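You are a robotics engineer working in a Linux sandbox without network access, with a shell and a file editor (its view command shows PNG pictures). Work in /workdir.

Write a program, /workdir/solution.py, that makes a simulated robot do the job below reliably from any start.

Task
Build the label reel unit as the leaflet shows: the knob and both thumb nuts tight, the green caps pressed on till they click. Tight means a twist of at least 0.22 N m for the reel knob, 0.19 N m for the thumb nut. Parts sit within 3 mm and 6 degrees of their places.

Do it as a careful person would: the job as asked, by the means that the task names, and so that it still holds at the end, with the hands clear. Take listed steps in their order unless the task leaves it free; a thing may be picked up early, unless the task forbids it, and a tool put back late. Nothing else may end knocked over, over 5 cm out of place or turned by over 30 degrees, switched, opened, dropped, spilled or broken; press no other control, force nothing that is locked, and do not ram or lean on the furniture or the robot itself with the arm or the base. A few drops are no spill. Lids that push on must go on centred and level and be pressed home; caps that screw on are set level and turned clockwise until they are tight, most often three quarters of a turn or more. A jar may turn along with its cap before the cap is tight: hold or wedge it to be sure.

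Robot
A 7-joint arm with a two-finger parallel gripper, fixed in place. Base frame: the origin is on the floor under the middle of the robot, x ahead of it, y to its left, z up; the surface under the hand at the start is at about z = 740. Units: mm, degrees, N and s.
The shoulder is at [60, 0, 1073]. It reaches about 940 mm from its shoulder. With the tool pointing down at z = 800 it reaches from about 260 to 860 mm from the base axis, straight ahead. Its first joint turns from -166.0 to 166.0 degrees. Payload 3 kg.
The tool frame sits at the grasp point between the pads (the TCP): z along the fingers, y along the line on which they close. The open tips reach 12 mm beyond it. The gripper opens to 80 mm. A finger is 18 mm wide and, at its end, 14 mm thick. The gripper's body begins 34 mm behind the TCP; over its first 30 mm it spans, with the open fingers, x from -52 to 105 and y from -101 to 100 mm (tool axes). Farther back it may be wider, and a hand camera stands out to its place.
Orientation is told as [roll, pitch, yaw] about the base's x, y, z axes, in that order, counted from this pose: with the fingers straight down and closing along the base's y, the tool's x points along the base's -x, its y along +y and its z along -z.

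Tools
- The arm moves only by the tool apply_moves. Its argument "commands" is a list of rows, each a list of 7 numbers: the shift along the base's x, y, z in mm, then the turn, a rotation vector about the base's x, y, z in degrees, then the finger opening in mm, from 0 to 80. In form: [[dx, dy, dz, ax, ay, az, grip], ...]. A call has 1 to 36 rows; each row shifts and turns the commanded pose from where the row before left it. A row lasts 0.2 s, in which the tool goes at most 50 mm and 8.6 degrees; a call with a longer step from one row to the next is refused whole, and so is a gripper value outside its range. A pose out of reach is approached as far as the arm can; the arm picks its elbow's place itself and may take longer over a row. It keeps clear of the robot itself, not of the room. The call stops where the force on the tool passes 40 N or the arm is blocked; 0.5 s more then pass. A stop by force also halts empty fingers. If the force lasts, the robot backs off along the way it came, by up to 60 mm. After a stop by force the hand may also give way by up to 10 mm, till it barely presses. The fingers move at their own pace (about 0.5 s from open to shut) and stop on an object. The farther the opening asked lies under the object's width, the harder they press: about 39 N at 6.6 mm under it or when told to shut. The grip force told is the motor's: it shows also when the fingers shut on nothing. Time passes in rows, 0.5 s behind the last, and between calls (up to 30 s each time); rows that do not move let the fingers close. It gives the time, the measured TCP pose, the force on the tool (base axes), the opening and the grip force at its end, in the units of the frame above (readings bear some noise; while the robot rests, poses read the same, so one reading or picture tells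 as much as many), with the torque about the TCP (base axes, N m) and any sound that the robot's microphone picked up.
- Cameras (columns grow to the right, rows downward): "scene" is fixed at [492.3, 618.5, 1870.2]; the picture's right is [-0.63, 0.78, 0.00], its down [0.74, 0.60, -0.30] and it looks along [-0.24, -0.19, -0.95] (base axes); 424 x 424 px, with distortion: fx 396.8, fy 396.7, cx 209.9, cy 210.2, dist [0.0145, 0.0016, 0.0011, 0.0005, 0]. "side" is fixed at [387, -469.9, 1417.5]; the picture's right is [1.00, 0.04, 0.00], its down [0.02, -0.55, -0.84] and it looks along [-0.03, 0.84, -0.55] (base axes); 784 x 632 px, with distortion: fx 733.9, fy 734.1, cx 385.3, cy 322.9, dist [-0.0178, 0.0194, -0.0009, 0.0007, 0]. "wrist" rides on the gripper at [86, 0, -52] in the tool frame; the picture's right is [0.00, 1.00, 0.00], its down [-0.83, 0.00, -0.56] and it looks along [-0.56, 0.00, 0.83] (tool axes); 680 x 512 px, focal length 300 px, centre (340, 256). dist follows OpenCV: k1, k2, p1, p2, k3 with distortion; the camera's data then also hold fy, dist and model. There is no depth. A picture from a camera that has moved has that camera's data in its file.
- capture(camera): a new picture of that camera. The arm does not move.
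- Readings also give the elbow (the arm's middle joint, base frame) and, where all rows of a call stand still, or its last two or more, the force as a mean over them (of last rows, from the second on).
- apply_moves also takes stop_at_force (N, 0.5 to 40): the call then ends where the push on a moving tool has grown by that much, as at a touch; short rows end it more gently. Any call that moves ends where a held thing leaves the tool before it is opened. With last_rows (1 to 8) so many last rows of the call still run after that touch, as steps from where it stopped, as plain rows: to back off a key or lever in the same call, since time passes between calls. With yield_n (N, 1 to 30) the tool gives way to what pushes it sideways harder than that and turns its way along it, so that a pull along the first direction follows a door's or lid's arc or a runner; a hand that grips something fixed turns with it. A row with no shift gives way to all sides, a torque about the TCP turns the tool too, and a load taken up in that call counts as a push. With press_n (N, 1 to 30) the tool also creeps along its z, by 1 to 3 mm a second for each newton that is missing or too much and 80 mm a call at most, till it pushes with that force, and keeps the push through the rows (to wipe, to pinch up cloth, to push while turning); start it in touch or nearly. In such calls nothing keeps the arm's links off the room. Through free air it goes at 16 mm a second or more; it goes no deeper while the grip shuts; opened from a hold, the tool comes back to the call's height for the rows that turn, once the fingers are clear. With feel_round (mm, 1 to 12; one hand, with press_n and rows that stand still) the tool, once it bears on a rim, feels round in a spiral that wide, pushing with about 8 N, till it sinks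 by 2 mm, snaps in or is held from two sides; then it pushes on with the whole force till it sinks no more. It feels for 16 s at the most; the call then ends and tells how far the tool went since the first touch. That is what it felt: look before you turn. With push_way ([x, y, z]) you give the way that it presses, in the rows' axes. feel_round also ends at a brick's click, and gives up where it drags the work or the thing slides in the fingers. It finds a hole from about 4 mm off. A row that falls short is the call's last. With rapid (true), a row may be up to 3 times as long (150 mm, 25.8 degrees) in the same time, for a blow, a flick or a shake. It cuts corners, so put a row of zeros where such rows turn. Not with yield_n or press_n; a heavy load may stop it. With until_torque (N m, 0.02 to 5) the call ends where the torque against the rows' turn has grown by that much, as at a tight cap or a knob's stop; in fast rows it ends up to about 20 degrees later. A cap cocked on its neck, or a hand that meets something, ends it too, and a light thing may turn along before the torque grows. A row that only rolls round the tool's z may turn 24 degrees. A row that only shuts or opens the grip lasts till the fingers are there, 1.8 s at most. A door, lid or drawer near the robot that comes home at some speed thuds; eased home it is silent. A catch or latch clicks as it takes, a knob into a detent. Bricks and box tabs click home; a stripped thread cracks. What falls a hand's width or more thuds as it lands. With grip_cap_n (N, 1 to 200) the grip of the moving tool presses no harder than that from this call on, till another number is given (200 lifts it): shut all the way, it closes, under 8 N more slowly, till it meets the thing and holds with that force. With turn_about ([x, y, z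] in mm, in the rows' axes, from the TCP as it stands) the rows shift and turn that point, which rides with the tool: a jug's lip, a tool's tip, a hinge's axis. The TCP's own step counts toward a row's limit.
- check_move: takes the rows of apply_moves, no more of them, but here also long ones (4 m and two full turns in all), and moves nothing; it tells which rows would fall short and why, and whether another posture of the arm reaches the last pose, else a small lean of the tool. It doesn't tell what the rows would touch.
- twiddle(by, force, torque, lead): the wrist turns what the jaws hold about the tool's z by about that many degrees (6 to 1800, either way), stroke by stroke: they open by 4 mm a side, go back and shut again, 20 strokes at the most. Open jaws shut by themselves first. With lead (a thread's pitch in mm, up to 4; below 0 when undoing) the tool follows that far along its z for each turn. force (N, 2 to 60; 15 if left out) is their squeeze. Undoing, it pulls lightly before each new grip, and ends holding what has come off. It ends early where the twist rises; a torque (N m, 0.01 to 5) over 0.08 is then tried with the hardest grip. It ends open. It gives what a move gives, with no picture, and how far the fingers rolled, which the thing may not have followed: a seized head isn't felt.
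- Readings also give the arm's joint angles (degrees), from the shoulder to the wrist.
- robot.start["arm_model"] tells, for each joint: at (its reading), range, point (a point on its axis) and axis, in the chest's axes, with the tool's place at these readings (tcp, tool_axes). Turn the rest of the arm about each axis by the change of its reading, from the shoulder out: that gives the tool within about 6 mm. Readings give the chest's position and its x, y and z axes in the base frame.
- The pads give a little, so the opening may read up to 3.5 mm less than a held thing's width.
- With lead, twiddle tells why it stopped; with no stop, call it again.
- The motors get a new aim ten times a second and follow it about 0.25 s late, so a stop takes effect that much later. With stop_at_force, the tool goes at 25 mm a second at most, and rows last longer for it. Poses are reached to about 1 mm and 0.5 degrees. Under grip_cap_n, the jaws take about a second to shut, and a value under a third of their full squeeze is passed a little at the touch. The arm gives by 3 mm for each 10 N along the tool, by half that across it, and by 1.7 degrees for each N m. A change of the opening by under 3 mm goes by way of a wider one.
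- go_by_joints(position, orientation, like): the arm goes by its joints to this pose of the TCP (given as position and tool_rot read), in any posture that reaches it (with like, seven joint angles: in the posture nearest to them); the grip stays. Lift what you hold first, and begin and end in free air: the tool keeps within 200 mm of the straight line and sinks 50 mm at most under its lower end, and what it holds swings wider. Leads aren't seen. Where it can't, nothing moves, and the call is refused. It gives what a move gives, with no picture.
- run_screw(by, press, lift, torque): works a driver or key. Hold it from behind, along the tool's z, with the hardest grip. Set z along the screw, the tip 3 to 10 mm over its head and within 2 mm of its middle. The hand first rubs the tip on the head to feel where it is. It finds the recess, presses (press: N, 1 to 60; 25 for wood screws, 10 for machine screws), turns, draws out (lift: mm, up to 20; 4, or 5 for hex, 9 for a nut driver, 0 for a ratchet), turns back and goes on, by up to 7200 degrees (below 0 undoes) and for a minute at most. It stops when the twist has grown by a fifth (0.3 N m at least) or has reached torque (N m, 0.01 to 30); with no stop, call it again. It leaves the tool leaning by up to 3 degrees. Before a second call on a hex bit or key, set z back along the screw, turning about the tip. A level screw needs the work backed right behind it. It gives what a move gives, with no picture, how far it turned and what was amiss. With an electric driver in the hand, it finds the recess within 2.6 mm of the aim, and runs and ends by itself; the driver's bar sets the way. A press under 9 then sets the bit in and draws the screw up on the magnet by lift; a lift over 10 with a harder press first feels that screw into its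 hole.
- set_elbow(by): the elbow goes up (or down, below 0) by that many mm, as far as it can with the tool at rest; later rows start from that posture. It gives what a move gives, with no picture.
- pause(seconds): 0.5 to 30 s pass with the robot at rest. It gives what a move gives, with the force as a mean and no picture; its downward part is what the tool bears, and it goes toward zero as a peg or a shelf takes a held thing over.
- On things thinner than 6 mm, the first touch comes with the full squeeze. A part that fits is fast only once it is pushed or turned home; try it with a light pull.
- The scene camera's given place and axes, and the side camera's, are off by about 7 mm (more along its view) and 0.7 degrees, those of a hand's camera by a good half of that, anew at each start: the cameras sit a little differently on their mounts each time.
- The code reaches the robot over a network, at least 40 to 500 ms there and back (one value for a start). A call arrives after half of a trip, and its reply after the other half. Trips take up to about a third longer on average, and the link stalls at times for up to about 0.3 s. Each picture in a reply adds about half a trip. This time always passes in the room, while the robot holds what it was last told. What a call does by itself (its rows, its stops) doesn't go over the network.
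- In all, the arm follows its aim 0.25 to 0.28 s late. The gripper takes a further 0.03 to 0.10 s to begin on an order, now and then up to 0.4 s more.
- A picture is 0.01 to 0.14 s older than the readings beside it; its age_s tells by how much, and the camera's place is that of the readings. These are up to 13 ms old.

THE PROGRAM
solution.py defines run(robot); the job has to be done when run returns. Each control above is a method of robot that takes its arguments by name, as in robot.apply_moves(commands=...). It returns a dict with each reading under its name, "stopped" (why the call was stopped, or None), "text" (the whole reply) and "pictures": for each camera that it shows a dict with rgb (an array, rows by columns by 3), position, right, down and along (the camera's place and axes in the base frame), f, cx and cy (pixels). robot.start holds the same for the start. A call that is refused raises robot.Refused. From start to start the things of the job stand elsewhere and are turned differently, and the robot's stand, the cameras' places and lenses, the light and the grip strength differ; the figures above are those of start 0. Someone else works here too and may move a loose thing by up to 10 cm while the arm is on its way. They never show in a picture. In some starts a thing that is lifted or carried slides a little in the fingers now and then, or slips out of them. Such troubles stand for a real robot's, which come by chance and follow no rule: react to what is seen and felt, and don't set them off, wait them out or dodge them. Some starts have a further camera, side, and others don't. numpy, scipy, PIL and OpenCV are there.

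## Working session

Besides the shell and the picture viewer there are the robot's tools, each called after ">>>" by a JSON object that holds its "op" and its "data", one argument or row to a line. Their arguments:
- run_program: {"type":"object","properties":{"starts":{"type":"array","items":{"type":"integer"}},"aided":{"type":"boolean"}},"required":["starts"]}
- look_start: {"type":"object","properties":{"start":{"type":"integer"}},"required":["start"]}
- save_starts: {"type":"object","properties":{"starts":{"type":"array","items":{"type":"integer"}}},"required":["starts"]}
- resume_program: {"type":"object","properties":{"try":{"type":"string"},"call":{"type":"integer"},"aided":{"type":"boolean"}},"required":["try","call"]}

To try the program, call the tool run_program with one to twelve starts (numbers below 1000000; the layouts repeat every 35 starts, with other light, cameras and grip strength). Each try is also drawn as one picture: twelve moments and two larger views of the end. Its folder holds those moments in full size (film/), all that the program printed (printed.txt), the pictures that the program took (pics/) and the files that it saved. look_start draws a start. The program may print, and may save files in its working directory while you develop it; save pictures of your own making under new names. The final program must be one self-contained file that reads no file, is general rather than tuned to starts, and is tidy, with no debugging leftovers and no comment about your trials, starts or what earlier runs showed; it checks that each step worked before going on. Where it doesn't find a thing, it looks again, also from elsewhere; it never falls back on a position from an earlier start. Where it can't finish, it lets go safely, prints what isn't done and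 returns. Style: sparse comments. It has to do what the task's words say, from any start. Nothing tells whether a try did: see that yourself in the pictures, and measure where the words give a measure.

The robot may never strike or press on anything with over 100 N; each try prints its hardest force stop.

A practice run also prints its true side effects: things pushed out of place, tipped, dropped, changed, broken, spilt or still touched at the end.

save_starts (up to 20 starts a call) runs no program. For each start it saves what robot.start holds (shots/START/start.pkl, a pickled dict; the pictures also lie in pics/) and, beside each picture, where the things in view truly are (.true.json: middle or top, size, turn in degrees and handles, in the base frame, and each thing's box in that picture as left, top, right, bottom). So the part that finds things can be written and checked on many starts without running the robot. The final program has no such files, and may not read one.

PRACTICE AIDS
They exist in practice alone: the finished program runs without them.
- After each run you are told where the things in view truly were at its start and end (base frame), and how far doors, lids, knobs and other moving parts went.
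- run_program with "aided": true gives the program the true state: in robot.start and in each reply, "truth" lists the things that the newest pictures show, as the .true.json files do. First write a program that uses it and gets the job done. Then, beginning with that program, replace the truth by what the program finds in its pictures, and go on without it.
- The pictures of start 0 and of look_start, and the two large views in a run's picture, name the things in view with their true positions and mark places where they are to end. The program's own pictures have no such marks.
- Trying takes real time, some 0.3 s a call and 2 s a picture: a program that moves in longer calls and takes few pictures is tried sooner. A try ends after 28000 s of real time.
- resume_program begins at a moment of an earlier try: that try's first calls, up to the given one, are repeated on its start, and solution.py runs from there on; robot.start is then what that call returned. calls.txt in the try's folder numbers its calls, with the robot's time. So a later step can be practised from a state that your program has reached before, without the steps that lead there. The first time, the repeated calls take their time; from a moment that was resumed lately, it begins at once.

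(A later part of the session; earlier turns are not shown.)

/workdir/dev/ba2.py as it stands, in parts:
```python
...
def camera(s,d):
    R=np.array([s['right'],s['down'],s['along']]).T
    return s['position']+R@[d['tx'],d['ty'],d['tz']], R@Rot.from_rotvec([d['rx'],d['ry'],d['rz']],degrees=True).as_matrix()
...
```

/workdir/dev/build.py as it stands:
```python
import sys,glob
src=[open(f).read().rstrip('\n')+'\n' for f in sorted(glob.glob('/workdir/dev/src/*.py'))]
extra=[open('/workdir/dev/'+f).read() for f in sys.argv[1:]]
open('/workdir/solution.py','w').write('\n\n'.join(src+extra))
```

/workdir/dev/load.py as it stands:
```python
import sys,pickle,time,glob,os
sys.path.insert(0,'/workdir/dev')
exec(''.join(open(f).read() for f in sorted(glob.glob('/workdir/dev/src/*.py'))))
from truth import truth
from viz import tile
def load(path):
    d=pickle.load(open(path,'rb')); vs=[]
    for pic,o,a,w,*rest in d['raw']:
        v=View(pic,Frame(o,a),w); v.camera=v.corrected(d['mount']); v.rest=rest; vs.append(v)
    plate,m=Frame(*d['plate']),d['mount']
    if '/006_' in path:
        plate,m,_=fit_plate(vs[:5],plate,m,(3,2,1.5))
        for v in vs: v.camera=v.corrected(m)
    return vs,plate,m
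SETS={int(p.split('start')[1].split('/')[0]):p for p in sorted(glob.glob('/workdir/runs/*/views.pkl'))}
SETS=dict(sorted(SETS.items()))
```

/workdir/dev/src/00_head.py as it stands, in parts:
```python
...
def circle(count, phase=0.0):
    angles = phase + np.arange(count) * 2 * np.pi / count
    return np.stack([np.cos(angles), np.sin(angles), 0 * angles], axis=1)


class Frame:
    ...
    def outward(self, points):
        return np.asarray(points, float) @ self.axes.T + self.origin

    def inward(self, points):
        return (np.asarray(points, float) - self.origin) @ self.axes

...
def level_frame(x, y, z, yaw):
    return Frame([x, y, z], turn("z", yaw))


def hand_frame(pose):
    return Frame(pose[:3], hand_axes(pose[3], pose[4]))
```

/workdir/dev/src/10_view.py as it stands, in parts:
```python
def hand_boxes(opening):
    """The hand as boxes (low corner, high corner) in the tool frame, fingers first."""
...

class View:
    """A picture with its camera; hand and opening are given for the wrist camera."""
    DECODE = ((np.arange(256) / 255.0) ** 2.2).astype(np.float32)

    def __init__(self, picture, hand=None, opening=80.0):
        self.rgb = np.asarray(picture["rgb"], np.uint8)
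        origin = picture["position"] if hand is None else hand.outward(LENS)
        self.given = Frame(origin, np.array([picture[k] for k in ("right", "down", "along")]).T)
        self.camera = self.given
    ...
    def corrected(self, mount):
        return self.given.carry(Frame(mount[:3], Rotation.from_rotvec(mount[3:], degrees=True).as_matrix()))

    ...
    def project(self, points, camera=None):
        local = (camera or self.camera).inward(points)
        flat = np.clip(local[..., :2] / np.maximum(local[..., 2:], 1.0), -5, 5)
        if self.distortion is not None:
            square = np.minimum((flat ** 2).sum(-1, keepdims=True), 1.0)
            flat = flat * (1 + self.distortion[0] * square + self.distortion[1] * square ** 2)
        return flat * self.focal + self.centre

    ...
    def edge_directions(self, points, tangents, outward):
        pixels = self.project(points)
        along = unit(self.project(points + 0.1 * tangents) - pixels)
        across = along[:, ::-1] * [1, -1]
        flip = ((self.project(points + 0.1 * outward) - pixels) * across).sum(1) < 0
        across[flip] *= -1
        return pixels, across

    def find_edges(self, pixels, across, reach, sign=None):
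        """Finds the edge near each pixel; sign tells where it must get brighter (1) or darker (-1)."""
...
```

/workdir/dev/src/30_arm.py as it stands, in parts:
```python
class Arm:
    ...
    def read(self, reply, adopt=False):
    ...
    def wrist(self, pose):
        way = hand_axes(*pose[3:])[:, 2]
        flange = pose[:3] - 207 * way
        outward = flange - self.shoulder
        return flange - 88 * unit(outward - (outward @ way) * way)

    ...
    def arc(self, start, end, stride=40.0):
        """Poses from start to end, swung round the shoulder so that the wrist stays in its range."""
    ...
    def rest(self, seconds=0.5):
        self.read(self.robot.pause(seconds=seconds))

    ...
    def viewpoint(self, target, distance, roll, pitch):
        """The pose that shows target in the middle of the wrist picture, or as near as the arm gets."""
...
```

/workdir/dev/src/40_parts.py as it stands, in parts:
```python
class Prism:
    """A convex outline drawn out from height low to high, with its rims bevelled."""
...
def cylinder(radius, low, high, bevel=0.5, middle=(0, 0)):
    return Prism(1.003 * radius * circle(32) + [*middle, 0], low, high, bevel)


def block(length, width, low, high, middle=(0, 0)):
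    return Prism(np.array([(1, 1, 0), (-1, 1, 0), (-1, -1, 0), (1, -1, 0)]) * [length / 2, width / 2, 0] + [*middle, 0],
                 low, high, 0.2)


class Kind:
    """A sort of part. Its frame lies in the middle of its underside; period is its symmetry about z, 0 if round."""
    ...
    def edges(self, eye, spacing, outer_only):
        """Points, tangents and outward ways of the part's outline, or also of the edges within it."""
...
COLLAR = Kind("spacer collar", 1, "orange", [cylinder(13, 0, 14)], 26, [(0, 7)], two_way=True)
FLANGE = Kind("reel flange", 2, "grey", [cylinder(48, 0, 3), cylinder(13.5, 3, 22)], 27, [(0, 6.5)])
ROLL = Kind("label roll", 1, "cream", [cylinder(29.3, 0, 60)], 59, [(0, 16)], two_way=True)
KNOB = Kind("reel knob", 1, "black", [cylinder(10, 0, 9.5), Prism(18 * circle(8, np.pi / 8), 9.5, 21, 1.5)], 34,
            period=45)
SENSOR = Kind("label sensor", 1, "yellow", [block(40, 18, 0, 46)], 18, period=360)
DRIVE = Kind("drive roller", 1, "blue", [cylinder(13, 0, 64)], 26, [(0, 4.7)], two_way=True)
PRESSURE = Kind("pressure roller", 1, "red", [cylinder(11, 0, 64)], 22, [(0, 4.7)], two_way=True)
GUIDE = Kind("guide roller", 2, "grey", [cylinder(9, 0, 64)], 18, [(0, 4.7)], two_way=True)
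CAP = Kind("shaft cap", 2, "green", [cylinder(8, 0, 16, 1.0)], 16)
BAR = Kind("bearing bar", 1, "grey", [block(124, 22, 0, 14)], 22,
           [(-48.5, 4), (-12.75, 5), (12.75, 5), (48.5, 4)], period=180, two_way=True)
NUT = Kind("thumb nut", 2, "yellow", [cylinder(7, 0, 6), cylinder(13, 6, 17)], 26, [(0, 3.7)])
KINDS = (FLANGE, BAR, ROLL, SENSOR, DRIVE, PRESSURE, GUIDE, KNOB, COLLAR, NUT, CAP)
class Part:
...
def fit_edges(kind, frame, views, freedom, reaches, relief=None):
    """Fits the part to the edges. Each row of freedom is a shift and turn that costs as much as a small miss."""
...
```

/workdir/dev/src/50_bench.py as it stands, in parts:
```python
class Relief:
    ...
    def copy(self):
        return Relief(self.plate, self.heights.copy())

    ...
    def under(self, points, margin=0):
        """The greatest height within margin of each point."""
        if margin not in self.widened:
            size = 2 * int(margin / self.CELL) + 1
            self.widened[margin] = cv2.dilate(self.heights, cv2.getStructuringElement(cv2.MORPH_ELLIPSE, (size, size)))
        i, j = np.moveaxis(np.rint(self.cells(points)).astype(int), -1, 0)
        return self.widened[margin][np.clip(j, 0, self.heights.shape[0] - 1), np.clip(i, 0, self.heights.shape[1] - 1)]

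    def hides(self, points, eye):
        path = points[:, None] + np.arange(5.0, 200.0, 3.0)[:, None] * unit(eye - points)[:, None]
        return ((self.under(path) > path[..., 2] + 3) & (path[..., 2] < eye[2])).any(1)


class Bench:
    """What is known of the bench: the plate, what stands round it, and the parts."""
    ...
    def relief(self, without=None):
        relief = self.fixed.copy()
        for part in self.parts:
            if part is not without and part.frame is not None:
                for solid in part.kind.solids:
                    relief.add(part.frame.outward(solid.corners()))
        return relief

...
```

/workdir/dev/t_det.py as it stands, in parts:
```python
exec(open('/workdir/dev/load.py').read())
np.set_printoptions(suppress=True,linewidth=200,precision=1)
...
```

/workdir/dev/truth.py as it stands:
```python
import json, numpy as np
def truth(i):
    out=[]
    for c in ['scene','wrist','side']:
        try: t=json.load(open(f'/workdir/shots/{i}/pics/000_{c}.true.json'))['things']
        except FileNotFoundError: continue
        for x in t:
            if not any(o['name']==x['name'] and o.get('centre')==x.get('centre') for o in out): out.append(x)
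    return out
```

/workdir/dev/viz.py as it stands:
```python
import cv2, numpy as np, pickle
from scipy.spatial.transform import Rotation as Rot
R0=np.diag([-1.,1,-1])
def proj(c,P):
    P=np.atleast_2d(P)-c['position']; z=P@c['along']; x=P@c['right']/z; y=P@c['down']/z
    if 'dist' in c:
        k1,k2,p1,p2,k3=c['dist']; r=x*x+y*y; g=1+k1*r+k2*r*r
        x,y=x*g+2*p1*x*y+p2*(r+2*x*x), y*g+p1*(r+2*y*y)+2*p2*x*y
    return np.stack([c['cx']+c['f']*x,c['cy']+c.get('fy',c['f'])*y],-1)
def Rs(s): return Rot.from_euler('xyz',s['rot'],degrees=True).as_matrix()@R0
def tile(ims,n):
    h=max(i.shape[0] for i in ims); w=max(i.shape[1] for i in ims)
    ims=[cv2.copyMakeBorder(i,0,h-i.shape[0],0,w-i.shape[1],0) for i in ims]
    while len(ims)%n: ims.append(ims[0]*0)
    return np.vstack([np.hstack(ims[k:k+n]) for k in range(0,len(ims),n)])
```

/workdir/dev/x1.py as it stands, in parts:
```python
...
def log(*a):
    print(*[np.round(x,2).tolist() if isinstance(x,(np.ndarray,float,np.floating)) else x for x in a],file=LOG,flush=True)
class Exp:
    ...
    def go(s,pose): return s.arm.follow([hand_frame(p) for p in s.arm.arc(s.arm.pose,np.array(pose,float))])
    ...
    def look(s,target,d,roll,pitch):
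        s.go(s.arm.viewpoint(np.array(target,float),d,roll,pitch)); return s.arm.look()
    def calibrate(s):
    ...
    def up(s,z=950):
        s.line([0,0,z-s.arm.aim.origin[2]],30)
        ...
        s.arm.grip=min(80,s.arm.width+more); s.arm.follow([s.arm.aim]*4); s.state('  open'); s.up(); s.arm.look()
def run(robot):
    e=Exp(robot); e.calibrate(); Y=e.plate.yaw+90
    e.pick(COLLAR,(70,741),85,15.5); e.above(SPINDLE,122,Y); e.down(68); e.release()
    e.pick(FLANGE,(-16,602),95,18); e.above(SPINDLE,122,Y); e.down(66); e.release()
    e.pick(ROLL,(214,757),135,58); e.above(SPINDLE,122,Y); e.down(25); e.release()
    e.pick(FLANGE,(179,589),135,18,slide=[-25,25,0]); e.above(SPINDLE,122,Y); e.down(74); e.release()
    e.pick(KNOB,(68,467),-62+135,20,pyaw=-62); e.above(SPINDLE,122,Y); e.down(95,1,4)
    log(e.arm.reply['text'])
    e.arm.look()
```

View /workdir/runs/008_start0/film.png

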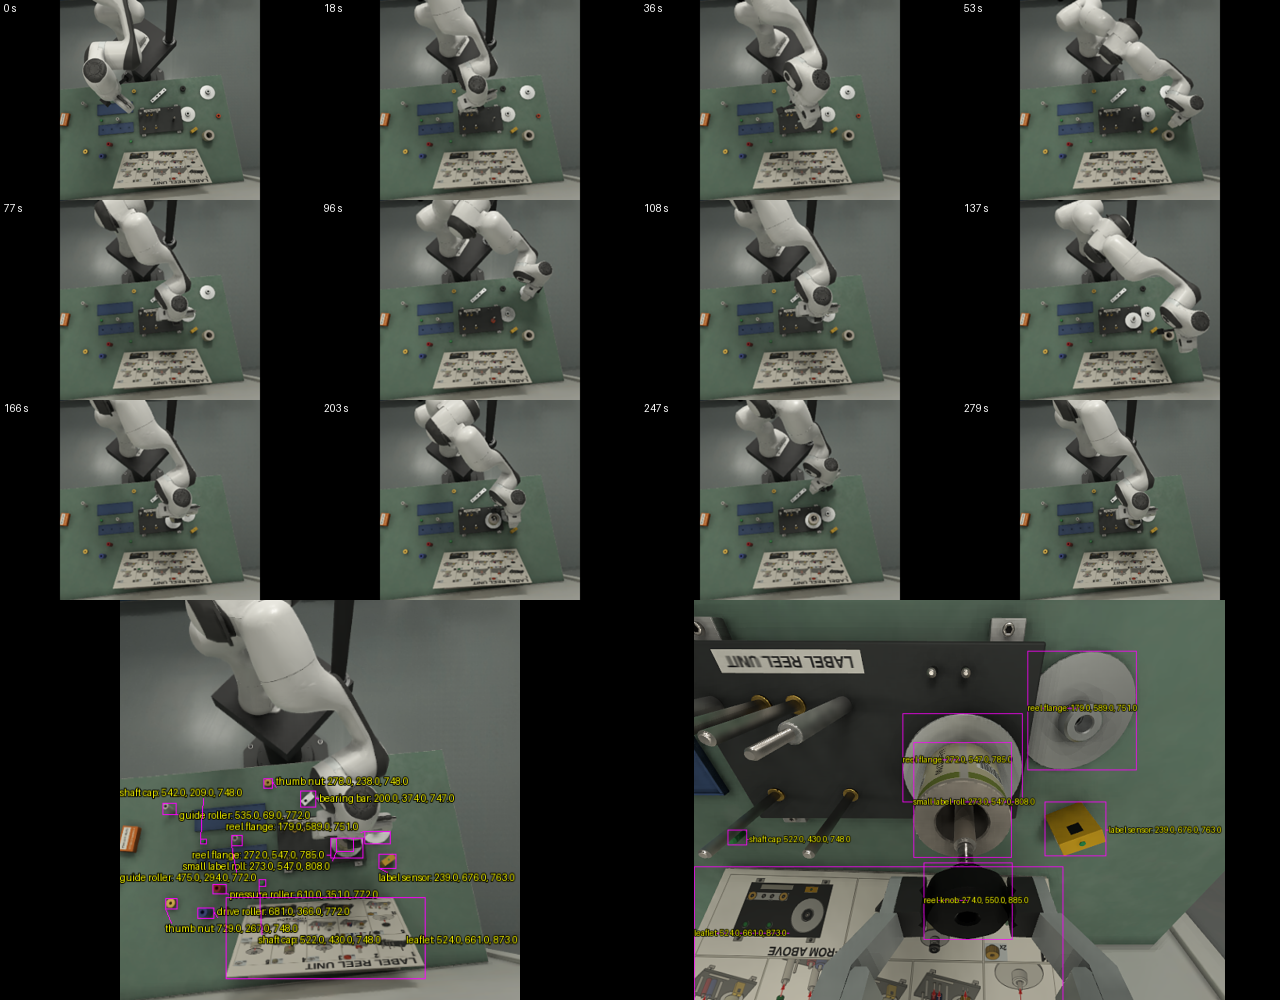

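```bash
cd /workdir; ls runs/008_start0/pics | grep png | tr '\n' ' '; cat runs/008_start0/pics/0{17,19}*_wrist.json 2>/dev/null | head -30; python3 - <<'E'
import sys,glob; sys.path.insert(0,'/workdir/dev')
from viz import *
fs=sorted(glob.glob('/workdir/runs/008_start0/pics/*wrist.png'))
print(len(fs))
sel=[fs[i] for i in (7,8,11,12,15,16,19,22,23,24)]
ims=[cv2.resize(cv2.imread(f)[100:440,190:490],None,fx=1.3,fy=1.3,interpolation=cv2.INTER_CUBIC) for f in sel]
ims=[np.clip(255*(i/255.)**.7,0,255).astype(np.uint8) for i in ims]
cv2.imwrite('/workdir/dev/t2.png',tile(ims,5))
E
```

```text
000_scene.png 000_side.png 000_wrist.png 004_wrist.png 008_wrist.png 012_wrist.png 016_wrist.png 020_wrist.png 027_wrist.png 031_wrist.png 047_wrist.png 053_wrist.png 059_wrist.png 062_wrist.png 082_wrist.png 088_wrist.png 093_wrist.png 096_wrist.png 114_wrist.png 121_wrist.png 126_wrist.png 129_wrist.png 145_wrist.png 151_wrist.png 155_wrist.png 159_wrist.png 177_wrist.png 180_wrist.png 26
```

View /workdir/dev/t2.png

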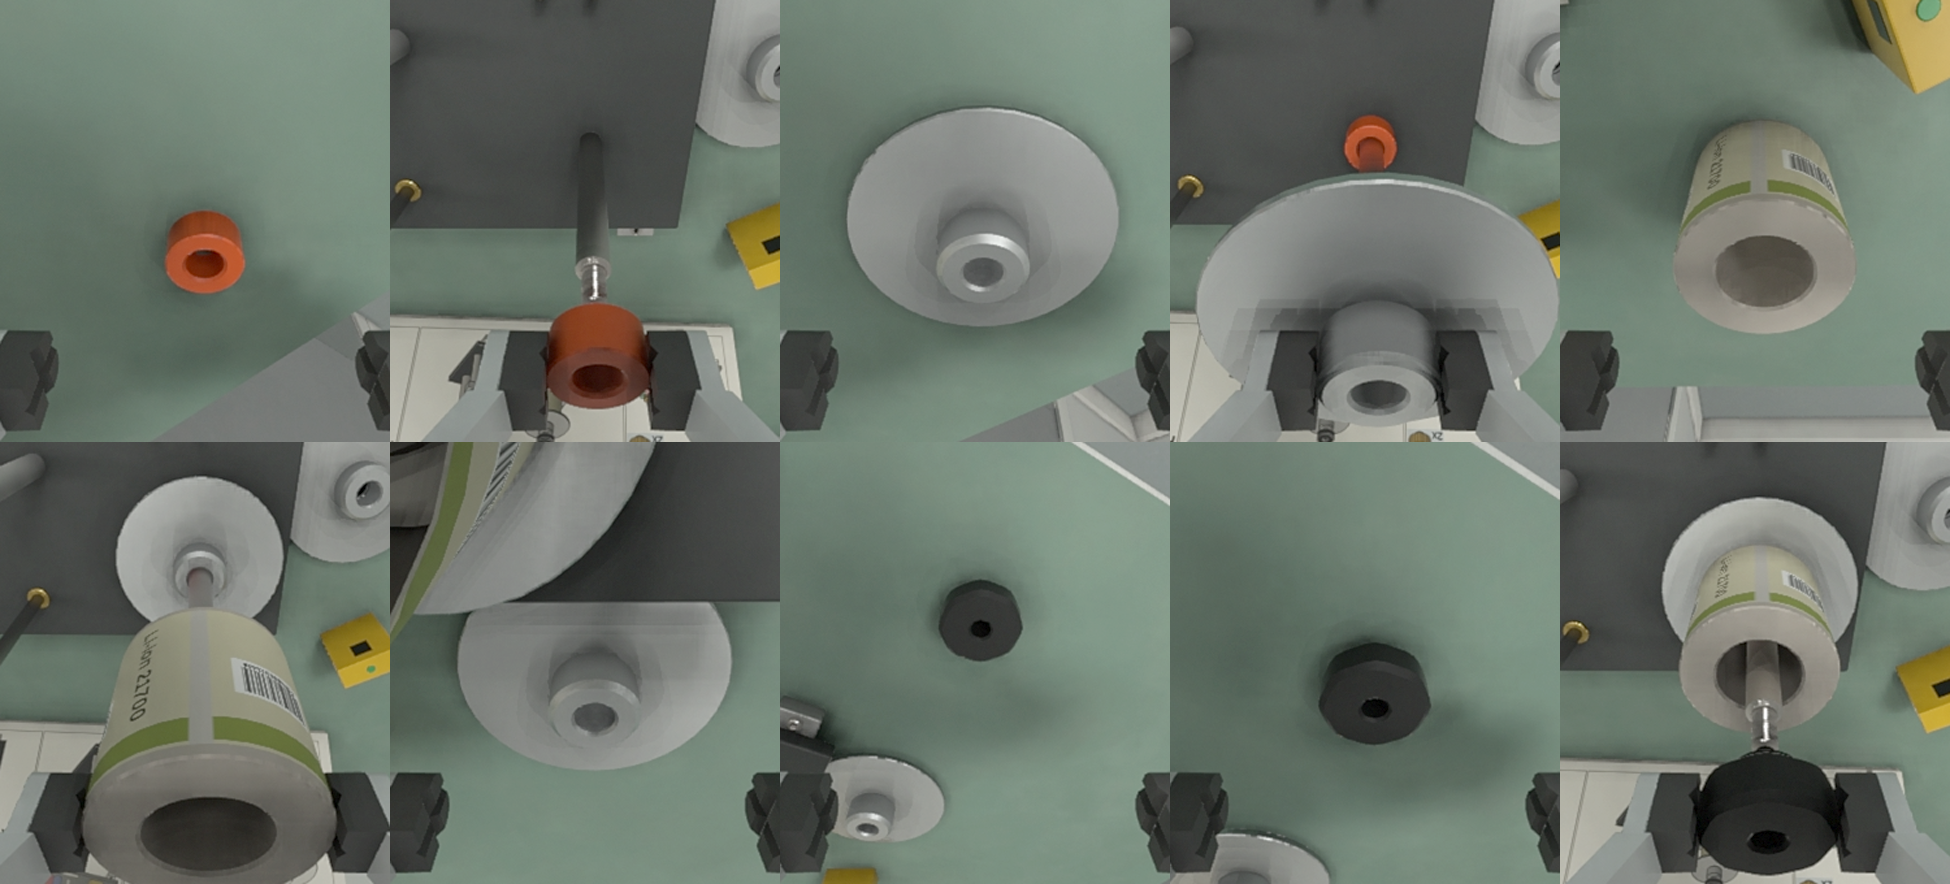

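```bash
cd /workdir/dev
python3 - <<'E'
s=open('/workdir/dev/src/10_view.py').read()
s=s.replace('''class View:''','''@functools.lru_cache(None)
def hand_points(opening):
    """Points all over the fingers, and all over the rest of the hand, in the tool frame."""
    def skin(box, spacing):
        lines = [np.linspace(low, high, int((high - low) / spacing) + 2) for low, high in box.T]
        points = np.stack(np.meshgrid(*lines), axis=-1).reshape(-1, 3)
        return points[((points == box[0]) | (points == box[1])).any(1)]

    boxes = hand_boxes(opening)
    return np.concatenate([skin(box, 6) for box in boxes[:6]]), np.concatenate([skin(box, 16) for box in boxes[6:]])


class View:''')
open('/workdir/dev/src/10_view.py','w').write(s)
s=open('/workdir/dev/src/50_bench.py').read()
s=s.replace('''    def hides(self, points, eye):
        path''','''    def clearance(self, points, margin):
        return (points[:, 2] - self.under(points, margin)).min()

    def hides(self, points, eye):
        path''')
open('/workdir/dev/src/50_bench.py','w').write(s)
E
python3 - <<'E'
s=open('/workdir/dev/x1.py').read()
open('/workdir/dev/xexp.py','w').write(s[:s.index('def run(robot)')])
E
cat > x2.py <<'E'
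TR={'collar':(COLLAR,70,741,0),'flange':(FLANGE,-16,602,0),'flange2':(FLANGE,179,589,0),'roll':(ROLL,214,757,0),'sensor':(SENSOR,239,676,-16),'knob':(KNOB,68,467,-62),'bar':(BAR,200,374,173),'nut':(NUT,278,238,0),'cap2':(CAP,542,209,0),'guide':(GUIDE,535,69,0),'nut2':(NUT,729,267,0),'drive':(DRIVE,681,366,0),'pressure':(PRESSURE,610,351,0),'cap':(CAP,522,430,0),'guide2':(GUIDE,475,294,0)}
def run(robot):
    e=Exp(robot); e.calibrate(); arm=e.arm
    views=[e.look(e.plate.outward([x,y,-20]),350,0,25) for x,y in((-270,130),(-270,-110),(50,-170),(330,-110),(330,140),(0,150))]
    b=Bench(e.plate,views)
    for k,x,y,yaw in TR.values(): b.parts.append(Part(k,level_frame(x,y,b.z,yaw)))
    rel=b.relief(); pts=np.concatenate(hand_points(80)); out={}
    for name in 'collar flange roll sensor knob bar nut cap2 guide drive pressure'.split():
        k,x,y,yaw=TR[name]; out[name]=[]; T=np.array([x,y,b.z+k.height/2])
        for roll,pitch in((-70,-25),(0,30),(0,-30),(80,0),(160,-25)):
            for d in range(130,400,10):
                p=arm.viewpoint(T,d,roll,pitch)
                if rel.clearance(hand_frame(p).outward(pts),20)>12: break
            a=arm.pose; h=max(a[2],p[2])
            while min(rel.clearance(hand_frame(q).outward(pts),30) for q in arm.arc(a*[1,1,0,1,1]+[0,0,h,0,0],p*[1,1,0,1,1]+[0,0,h,0,0]))<25: h+=15
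            e.up(h); e.go(p*[1,1,0,1,1]+[0,0,h,0,0]); e.go(p)
            arm.rest(); pic=robot.capture(camera='wrist')['pictures']['wrist']
            out[name].append((pic,arm.hand.origin,arm.hand.axes,arm.width)); log(name,d,h,arm.reply['stopped'])
    pickle.dump(dict(out=out,mount=arm.mount,plate=(e.plate.origin,e.plate.axes),TR={n:(v[0].name,*v[1:]) for n,v in TR.items()},colour=b.colour),open('close.pkl','wb'))
E
python3 build.py xexp.py x2.py
```

```text
(no output)
```

>>> {"op": "run_program", "data": {
  "starts": [0]
}}

```text
start 0: the program ran to its end; ended at 576 s after 314 calls; force stops 0; side effects: none; picture: runs/009_start0/film.png
truly, at the start (base frame, mm): spacer collar middle [70.0, 741.0, 747.0], turned -79.0 degrees; reel flange middle [179.0, 589.0, 751.0], turned 164.0 degrees; reel flange middle [-16.0, 602.0, 751.0], turned 156.0 degrees; small label roll middle [214.0, 757.0, 770.0], turned -132.0 degrees; label sensor middle [239.0, 676.0, 763.0], turned -16.0 degrees; drive roller middle [681.0, 366.0, 772.0], turned 87.0 degrees; pressure roller middle [610.0, 351.0, 772.0], turned 142.0 degrees; guide roller middle [535.0, 69.0, 772.0], turned 48.0 degrees; guide roller middle [475.0, 294.0, 772.0], turned 50.0 degrees; bearing bar middle [200.0, 374.0, 747.0], turned 173.0 degrees; reel knob middle [68.0, 467.0, 750.0], turned -62.0 degrees; thumb nut middle [278.0, 238.0, 748.0], turned -53.0 degrees; thumb nut middle [729.0, 267.0, 748.0], turned -153.0 degrees; shaft cap middle [522.0, 430.0, 748.0], turned 19.0 degrees; shaft cap middle [542.0, 209.0, 748.0], turned -158.0 degrees; small parts tray middle [436.0, 221.0, 744.0], turned -45.0 degrees
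truly, at the end (base frame, mm): spacer collar middle [70.0, 741.0, 747.0], turned -79.0 degrees; reel flange middle [179.0, 589.0, 751.0], turned 164.0 degrees; reel flange middle [-16.0, 602.0, 751.0], turned 156.0 degrees; small label roll middle [214.0, 757.0, 770.0], turned -132.0 degrees; label sensor middle [239.0, 676.0, 763.0], turned -16.0 degrees; drive roller middle [681.0, 366.0, 772.0], turned 87.0 degrees; pressure roller middle [610.0, 351.0, 772.0], turned 142.0 degrees; guide roller middle [535.0, 69.0, 772.0], turned 48.0 degrees; guide roller middle [475.0, 294.0, 772.0], turned 50.0 degrees; bearing bar middle [200.0, 374.0, 747.0], turned 173.0 degrees; reel knob middle [68.0, 467.0, 750.0], turned -62.0 degrees; thumb nut middle [279.0, 238.0, 748.0], turned -53.0 degrees; thumb nut middle [729.0, 267.0, 748.0], turned -153.0 degrees; shaft cap middle [522.0, 430.0, 748.0], turned 19.0 degrees; shaft cap middle [542.0, 209.0, 748.0], turned -158.0 degrees; roller tray middle [523.0, 310.0, 750.0], turned -45.0 degrees
```

```bash
cd /workdir/dev; cat > t_close.py <<'E'
exec(open('/workdir/dev/load.py').read())
np.set_printoptions(suppress=True,linewidth=200,precision=2)
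D=pickle.load(open('/workdir/runs/009_start0/close.pkl','rb')); plate=Frame(*D['plate']); BZ=plate.origin[2]-20
KN={k.name:k for k in KINDS}
def views(name):
    vs=[]
    for pic,o,a,w in D['out'][name]:
        v=View(pic,Frame(o,a),w); v.camera=v.corrected(D['mount']); vs.append(v)
    return vs
def crop(v,kind,f,size=250,draw=True):
    c=v.project(f.outward(kind.middle)); r=max(np.abs(v.project(f.outward(kind.corners))-c).max()*1.15,20); s=size/2/r
    M=np.array([[s,0,size/2-s*c[0]],[0,s,size/2-s*c[1]]])
    im=cv2.warpAffine(v.rgb[...,::-1],M,(size,size),flags=cv2.INTER_CUBIC); im=(255*(im/255.)**.65).astype(np.uint8)
    if draw:
        p,_,_=kind.edges(f.inward(v.camera.origin),2.0,False)
        for q in v.project(f.outward(p))@M[:,:2].T+M[:,2]: cv2.circle(im,tuple((q*16).astype(int)),12,(255,0,255),-1,cv2.LINE_AA,4)
    return im
if __name__=='__main__':
    ims=[]
    for name in sys.argv[1:]:
        kn,x,y,yaw=D['TR'][name]; k=KN[kn]; vs=views(name)
        f,sh=fit_edges(k,level_frame(x,y,BZ,yaw),vs,np.diag([3,3,1,0,0,8.])[[0,1,2,5]],(5,3,2,1.5))
        print(name,f.origin-[x,y,BZ],round(f.yaw-yaw,1),round(sh,2))
        ims+=[crop(v,k,f,300) for v in vs]
    cv2.imwrite('/workdir/dev/t2.png',tile(ims,5))
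E
python3 t_close.py flange knob nut cap2 sensor
```

```text
flange [ 0.01 -0.16  0.54] 15.4 0.57
knob [-0.4  -0.18 -0.01] -2.1 0.42
nut [ 0.91 -0.55 -0.43] 1.5 0.56
cap2 [ 0.52 -0.55 -1.38] -5.8 0.94
sensor [ 0.23 -0.33 -0.34] 0.4 0.92
```

View /workdir/dev/t2.png

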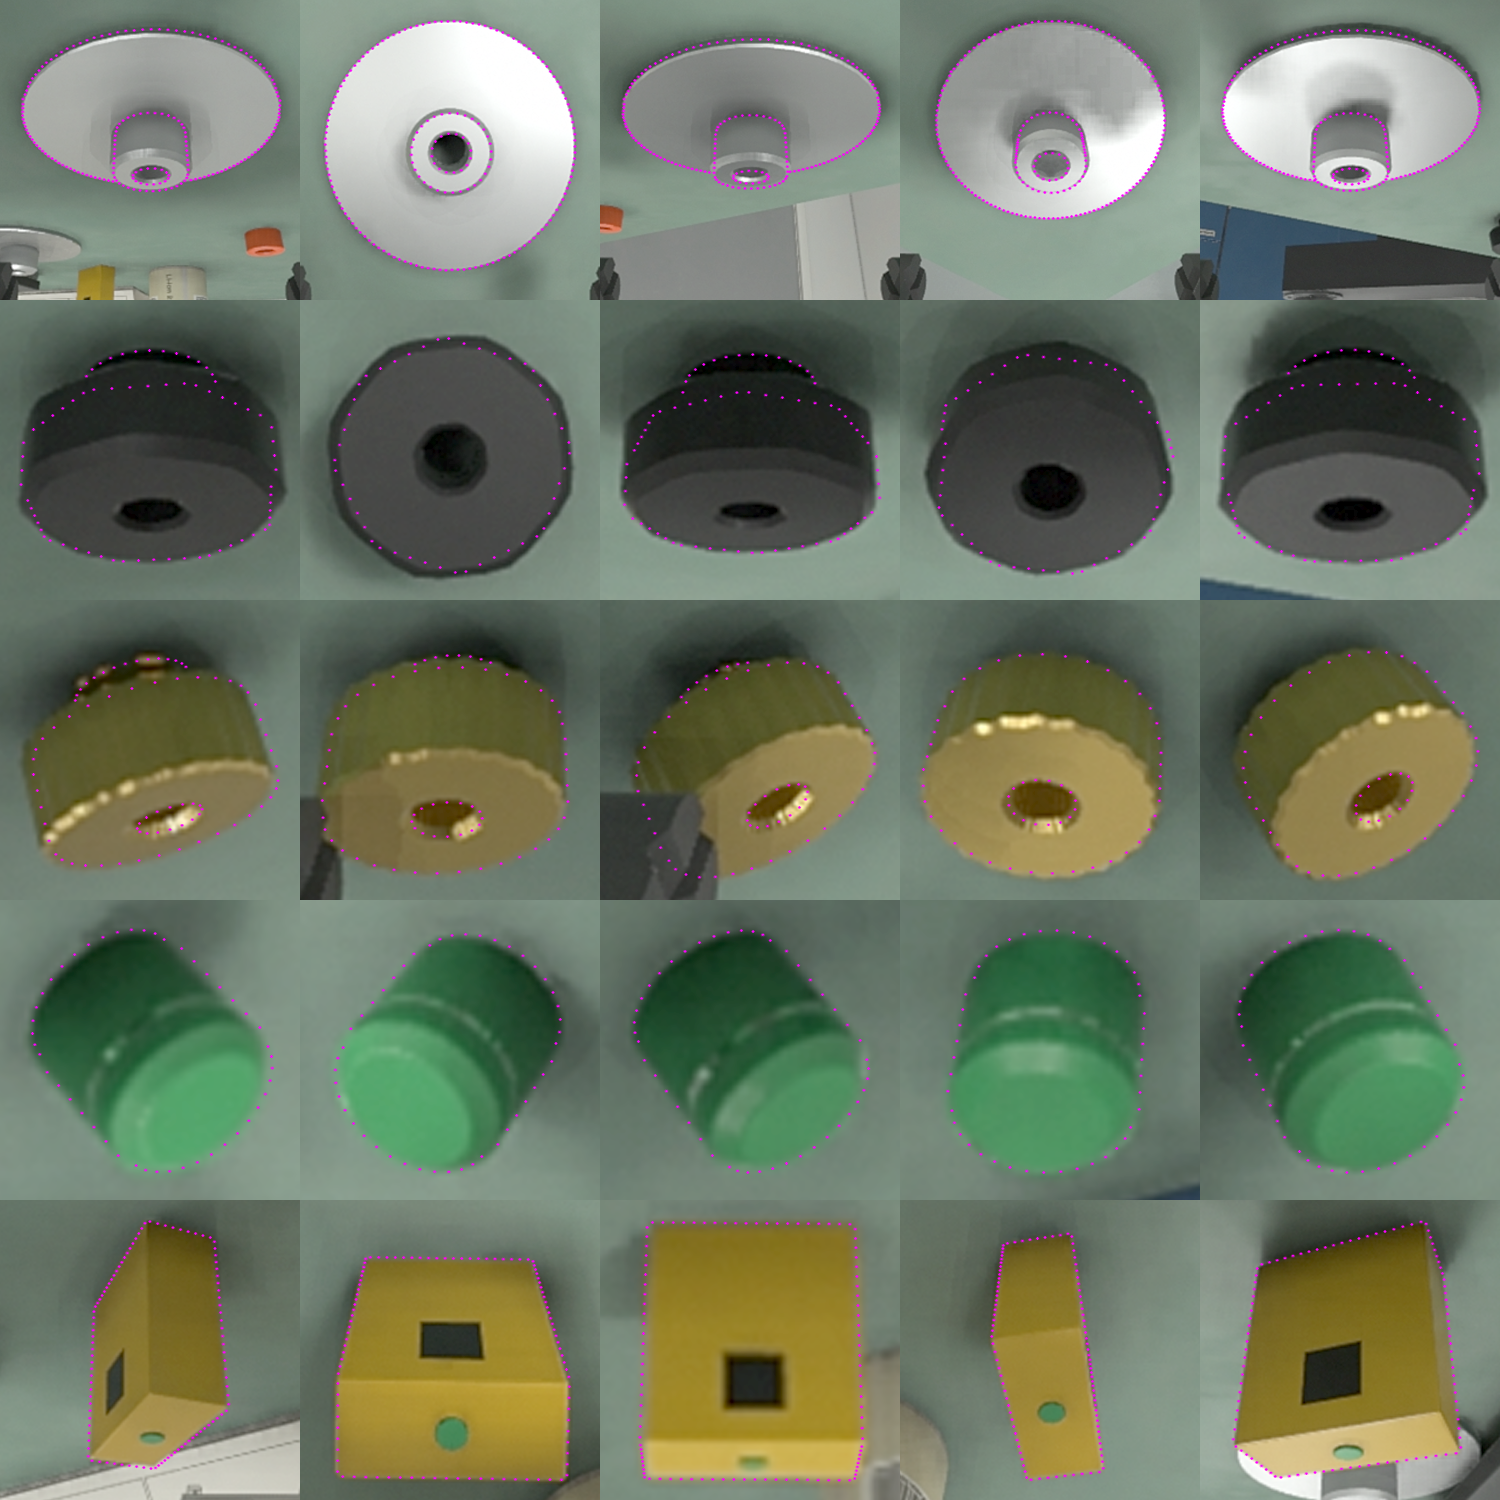

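```bash
cd /workdir/dev; cat > t_dims.py <<'E'
__name__='x'
exec(open('/workdir/dev/t_close.py').read())
from scipy.optimize import minimize
kn,x,y,yaw=D['TR']['sensor']; f=level_frame(x,y,BZ,yaw)
print([f.inward(v.camera.origin).round().tolist() for v in views('sensor')])
def lobed(a,b,low,high,bev):
    ang=np.arange(32)*np.pi/16
    return Prism(circle(32)*(a+b*np.cos(8*ang))[:,None],low,high,bev)
K=lambda solids,holes: Kind('',1,'',solids,1,holes)
M={'knob':(lambda p:K([cylinder(p[0],0,p[1]),lobed(p[2],p[3],p[1],21,p[4])],[(0,p[5])]),[10,7,17.6,.3,1,5]),
 'nut':(lambda p:K([cylinder(p[0],0,p[1]),cylinder(p[2],p[1],17,p[3])],[(0,p[4])]),[7,5,13,.5,4]),
 'flange':(lambda p:K([cylinder(p[0],0,p[1],p[2]),cylinder(p[3],p[1],22,p[4])],[(0,p[5])]),[48,4,.8,15,2,7]),
 'cap2':(lambda p:K([cylinder(p[0],0,p[1],p[2])],[]),[8,16,1.5]),
 'collar':(lambda p:K([cylinder(p[0],0,p[1],p[2])],[(0,p[3])]),[13,14,.5,7]),
 'roll':(lambda p:K([cylinder(p[0],0,p[1],p[2])],[(0,p[3])]),[29.3,60,.5,16]),
 'guide':(lambda p:K([cylinder(p[0],0,p[1],p[2])],[(0,p[3])]),[9,64,.5,4.7]),
 'drive':(lambda p:K([cylinder(p[0],0,p[1],p[2])],[(0,p[3])]),[13,64,.5,4.7]),
 'pressure':(lambda p:K([cylinder(p[0],0,p[1],p[2])],[(0,p[3])]),[11,64,.5,4.7]),
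 'bar':(lambda p:K([block(p[0],p[1],0,p[2])],[(-48.5,p[3]),(-12.75,p[4]),(12.75,p[4]),(48.5,p[3])]),[124,22,14,4,5]),
}
ims=[]
for name in sys.argv[1:]:
    mk,p0=M[name]; kn,x,y,yaw=D['TR'][name]; vs=views(name)
    def parts(q): return mk(q[4:]),level_frame(x+q[0],y+q[1],BZ+q[2],yaw+q[3]*(6 if name=='knob' else .5))
    def cost(q,sig):
        k,f=parts(q); tot=[]
        for v in vs:
            pts,t,w=k.edges(f.inward(v.camera.origin),2.0,False)
            px,ac=v.edge_directions(f.outward(pts),t@f.axes.T,w@f.axes.T); e,fo,vis=v.find_edges(px,ac,2.5)
            tot.append((np.exp(-(((e-px)*ac).sum(1)/sig)**2)*fo)[vis])
        return -np.concatenate(tot).mean()
    q=np.array([0,0,0,0,*p0],float); 
    for sig,step in((1.5,.8),(1.,.4),(.7,.2),(.7,.1)):
        c=cost(q,sig)
        for it in range(5):
            ch=False
            for j in range(len(q)):
                for s in(1,-1):
                    r=q.copy(); r[j]+=s*step*(.3 if name=='knob' and j==7 else 1); cc=cost(r,sig)
                    if cc<c-1e-4: q,c,ch=r,cc,True; break
            if not ch: break
    print(name,q[:4],q[4:],round(c,2)); k,f=parts(q); ims+=[crop(v,k,f,240) for v in vs]
cv2.imwrite('/workdir/dev/t_%s.png'%sys.argv[1],tile(ims,5))
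E
(python3 t_dims.py knob nut flange cap2 & python3 t_dims.py collar roll guide drive pressure bar; wait)
```

```text
[[-121.0, -52.0, 99.0], [4.0, -82.0, 155.0], [7.0, -264.0, 150.0], [80.0, -10.0, 140.0], [34.0, 88.0, 89.0]]
knob [-0.4 -0.2 -0.4  0.5] [10.    7.6  18.    0.39  1.2   5.2 ] -0.61
nut [ 0.2 -0.6  0.   0. ] [ 7.   4.7 13.4  0.9  4.4] -0.45
flange [ 0.  -0.1 -0.6 -1.2] [48.   4.5  0.8 15.   1.1  7.4] -0.55
cap2 [ 0.5 -0.5 -1.7  3.9] [ 8.  16.7  1.4] -0.72
[[-121.0, -52.0, 99.0], [4.0, -82.0, 155.0], [7.0, -264.0, 150.0], [80.0, -10.0, 140.0], [34.0, 88.0, 89.0]]
collar [-0.2 -0.2 -0.3  0. ] [13.  14.1  0.5  7.3] -0.59
roll [-0.2  0.  -0.2  0.8] [29.7 60.1  0.6 16.9] -0.54
guide [ 0.7 -0.3 -0.4  0.5] [ 9.  64.   0.3  5.4] -0.59
drive [ 0.   0.  -0.8  0.4] [12.8 64.   0.1  5. ] -0.72
pressure [ 0.   0.6 -0.7  0.1] [10.9 63.5 -0.   4.6] -0.73
bar [ 0.5  0.4 -0.5  1.1] [124.   21.7  14.    4.7   5.7] -0.62
```

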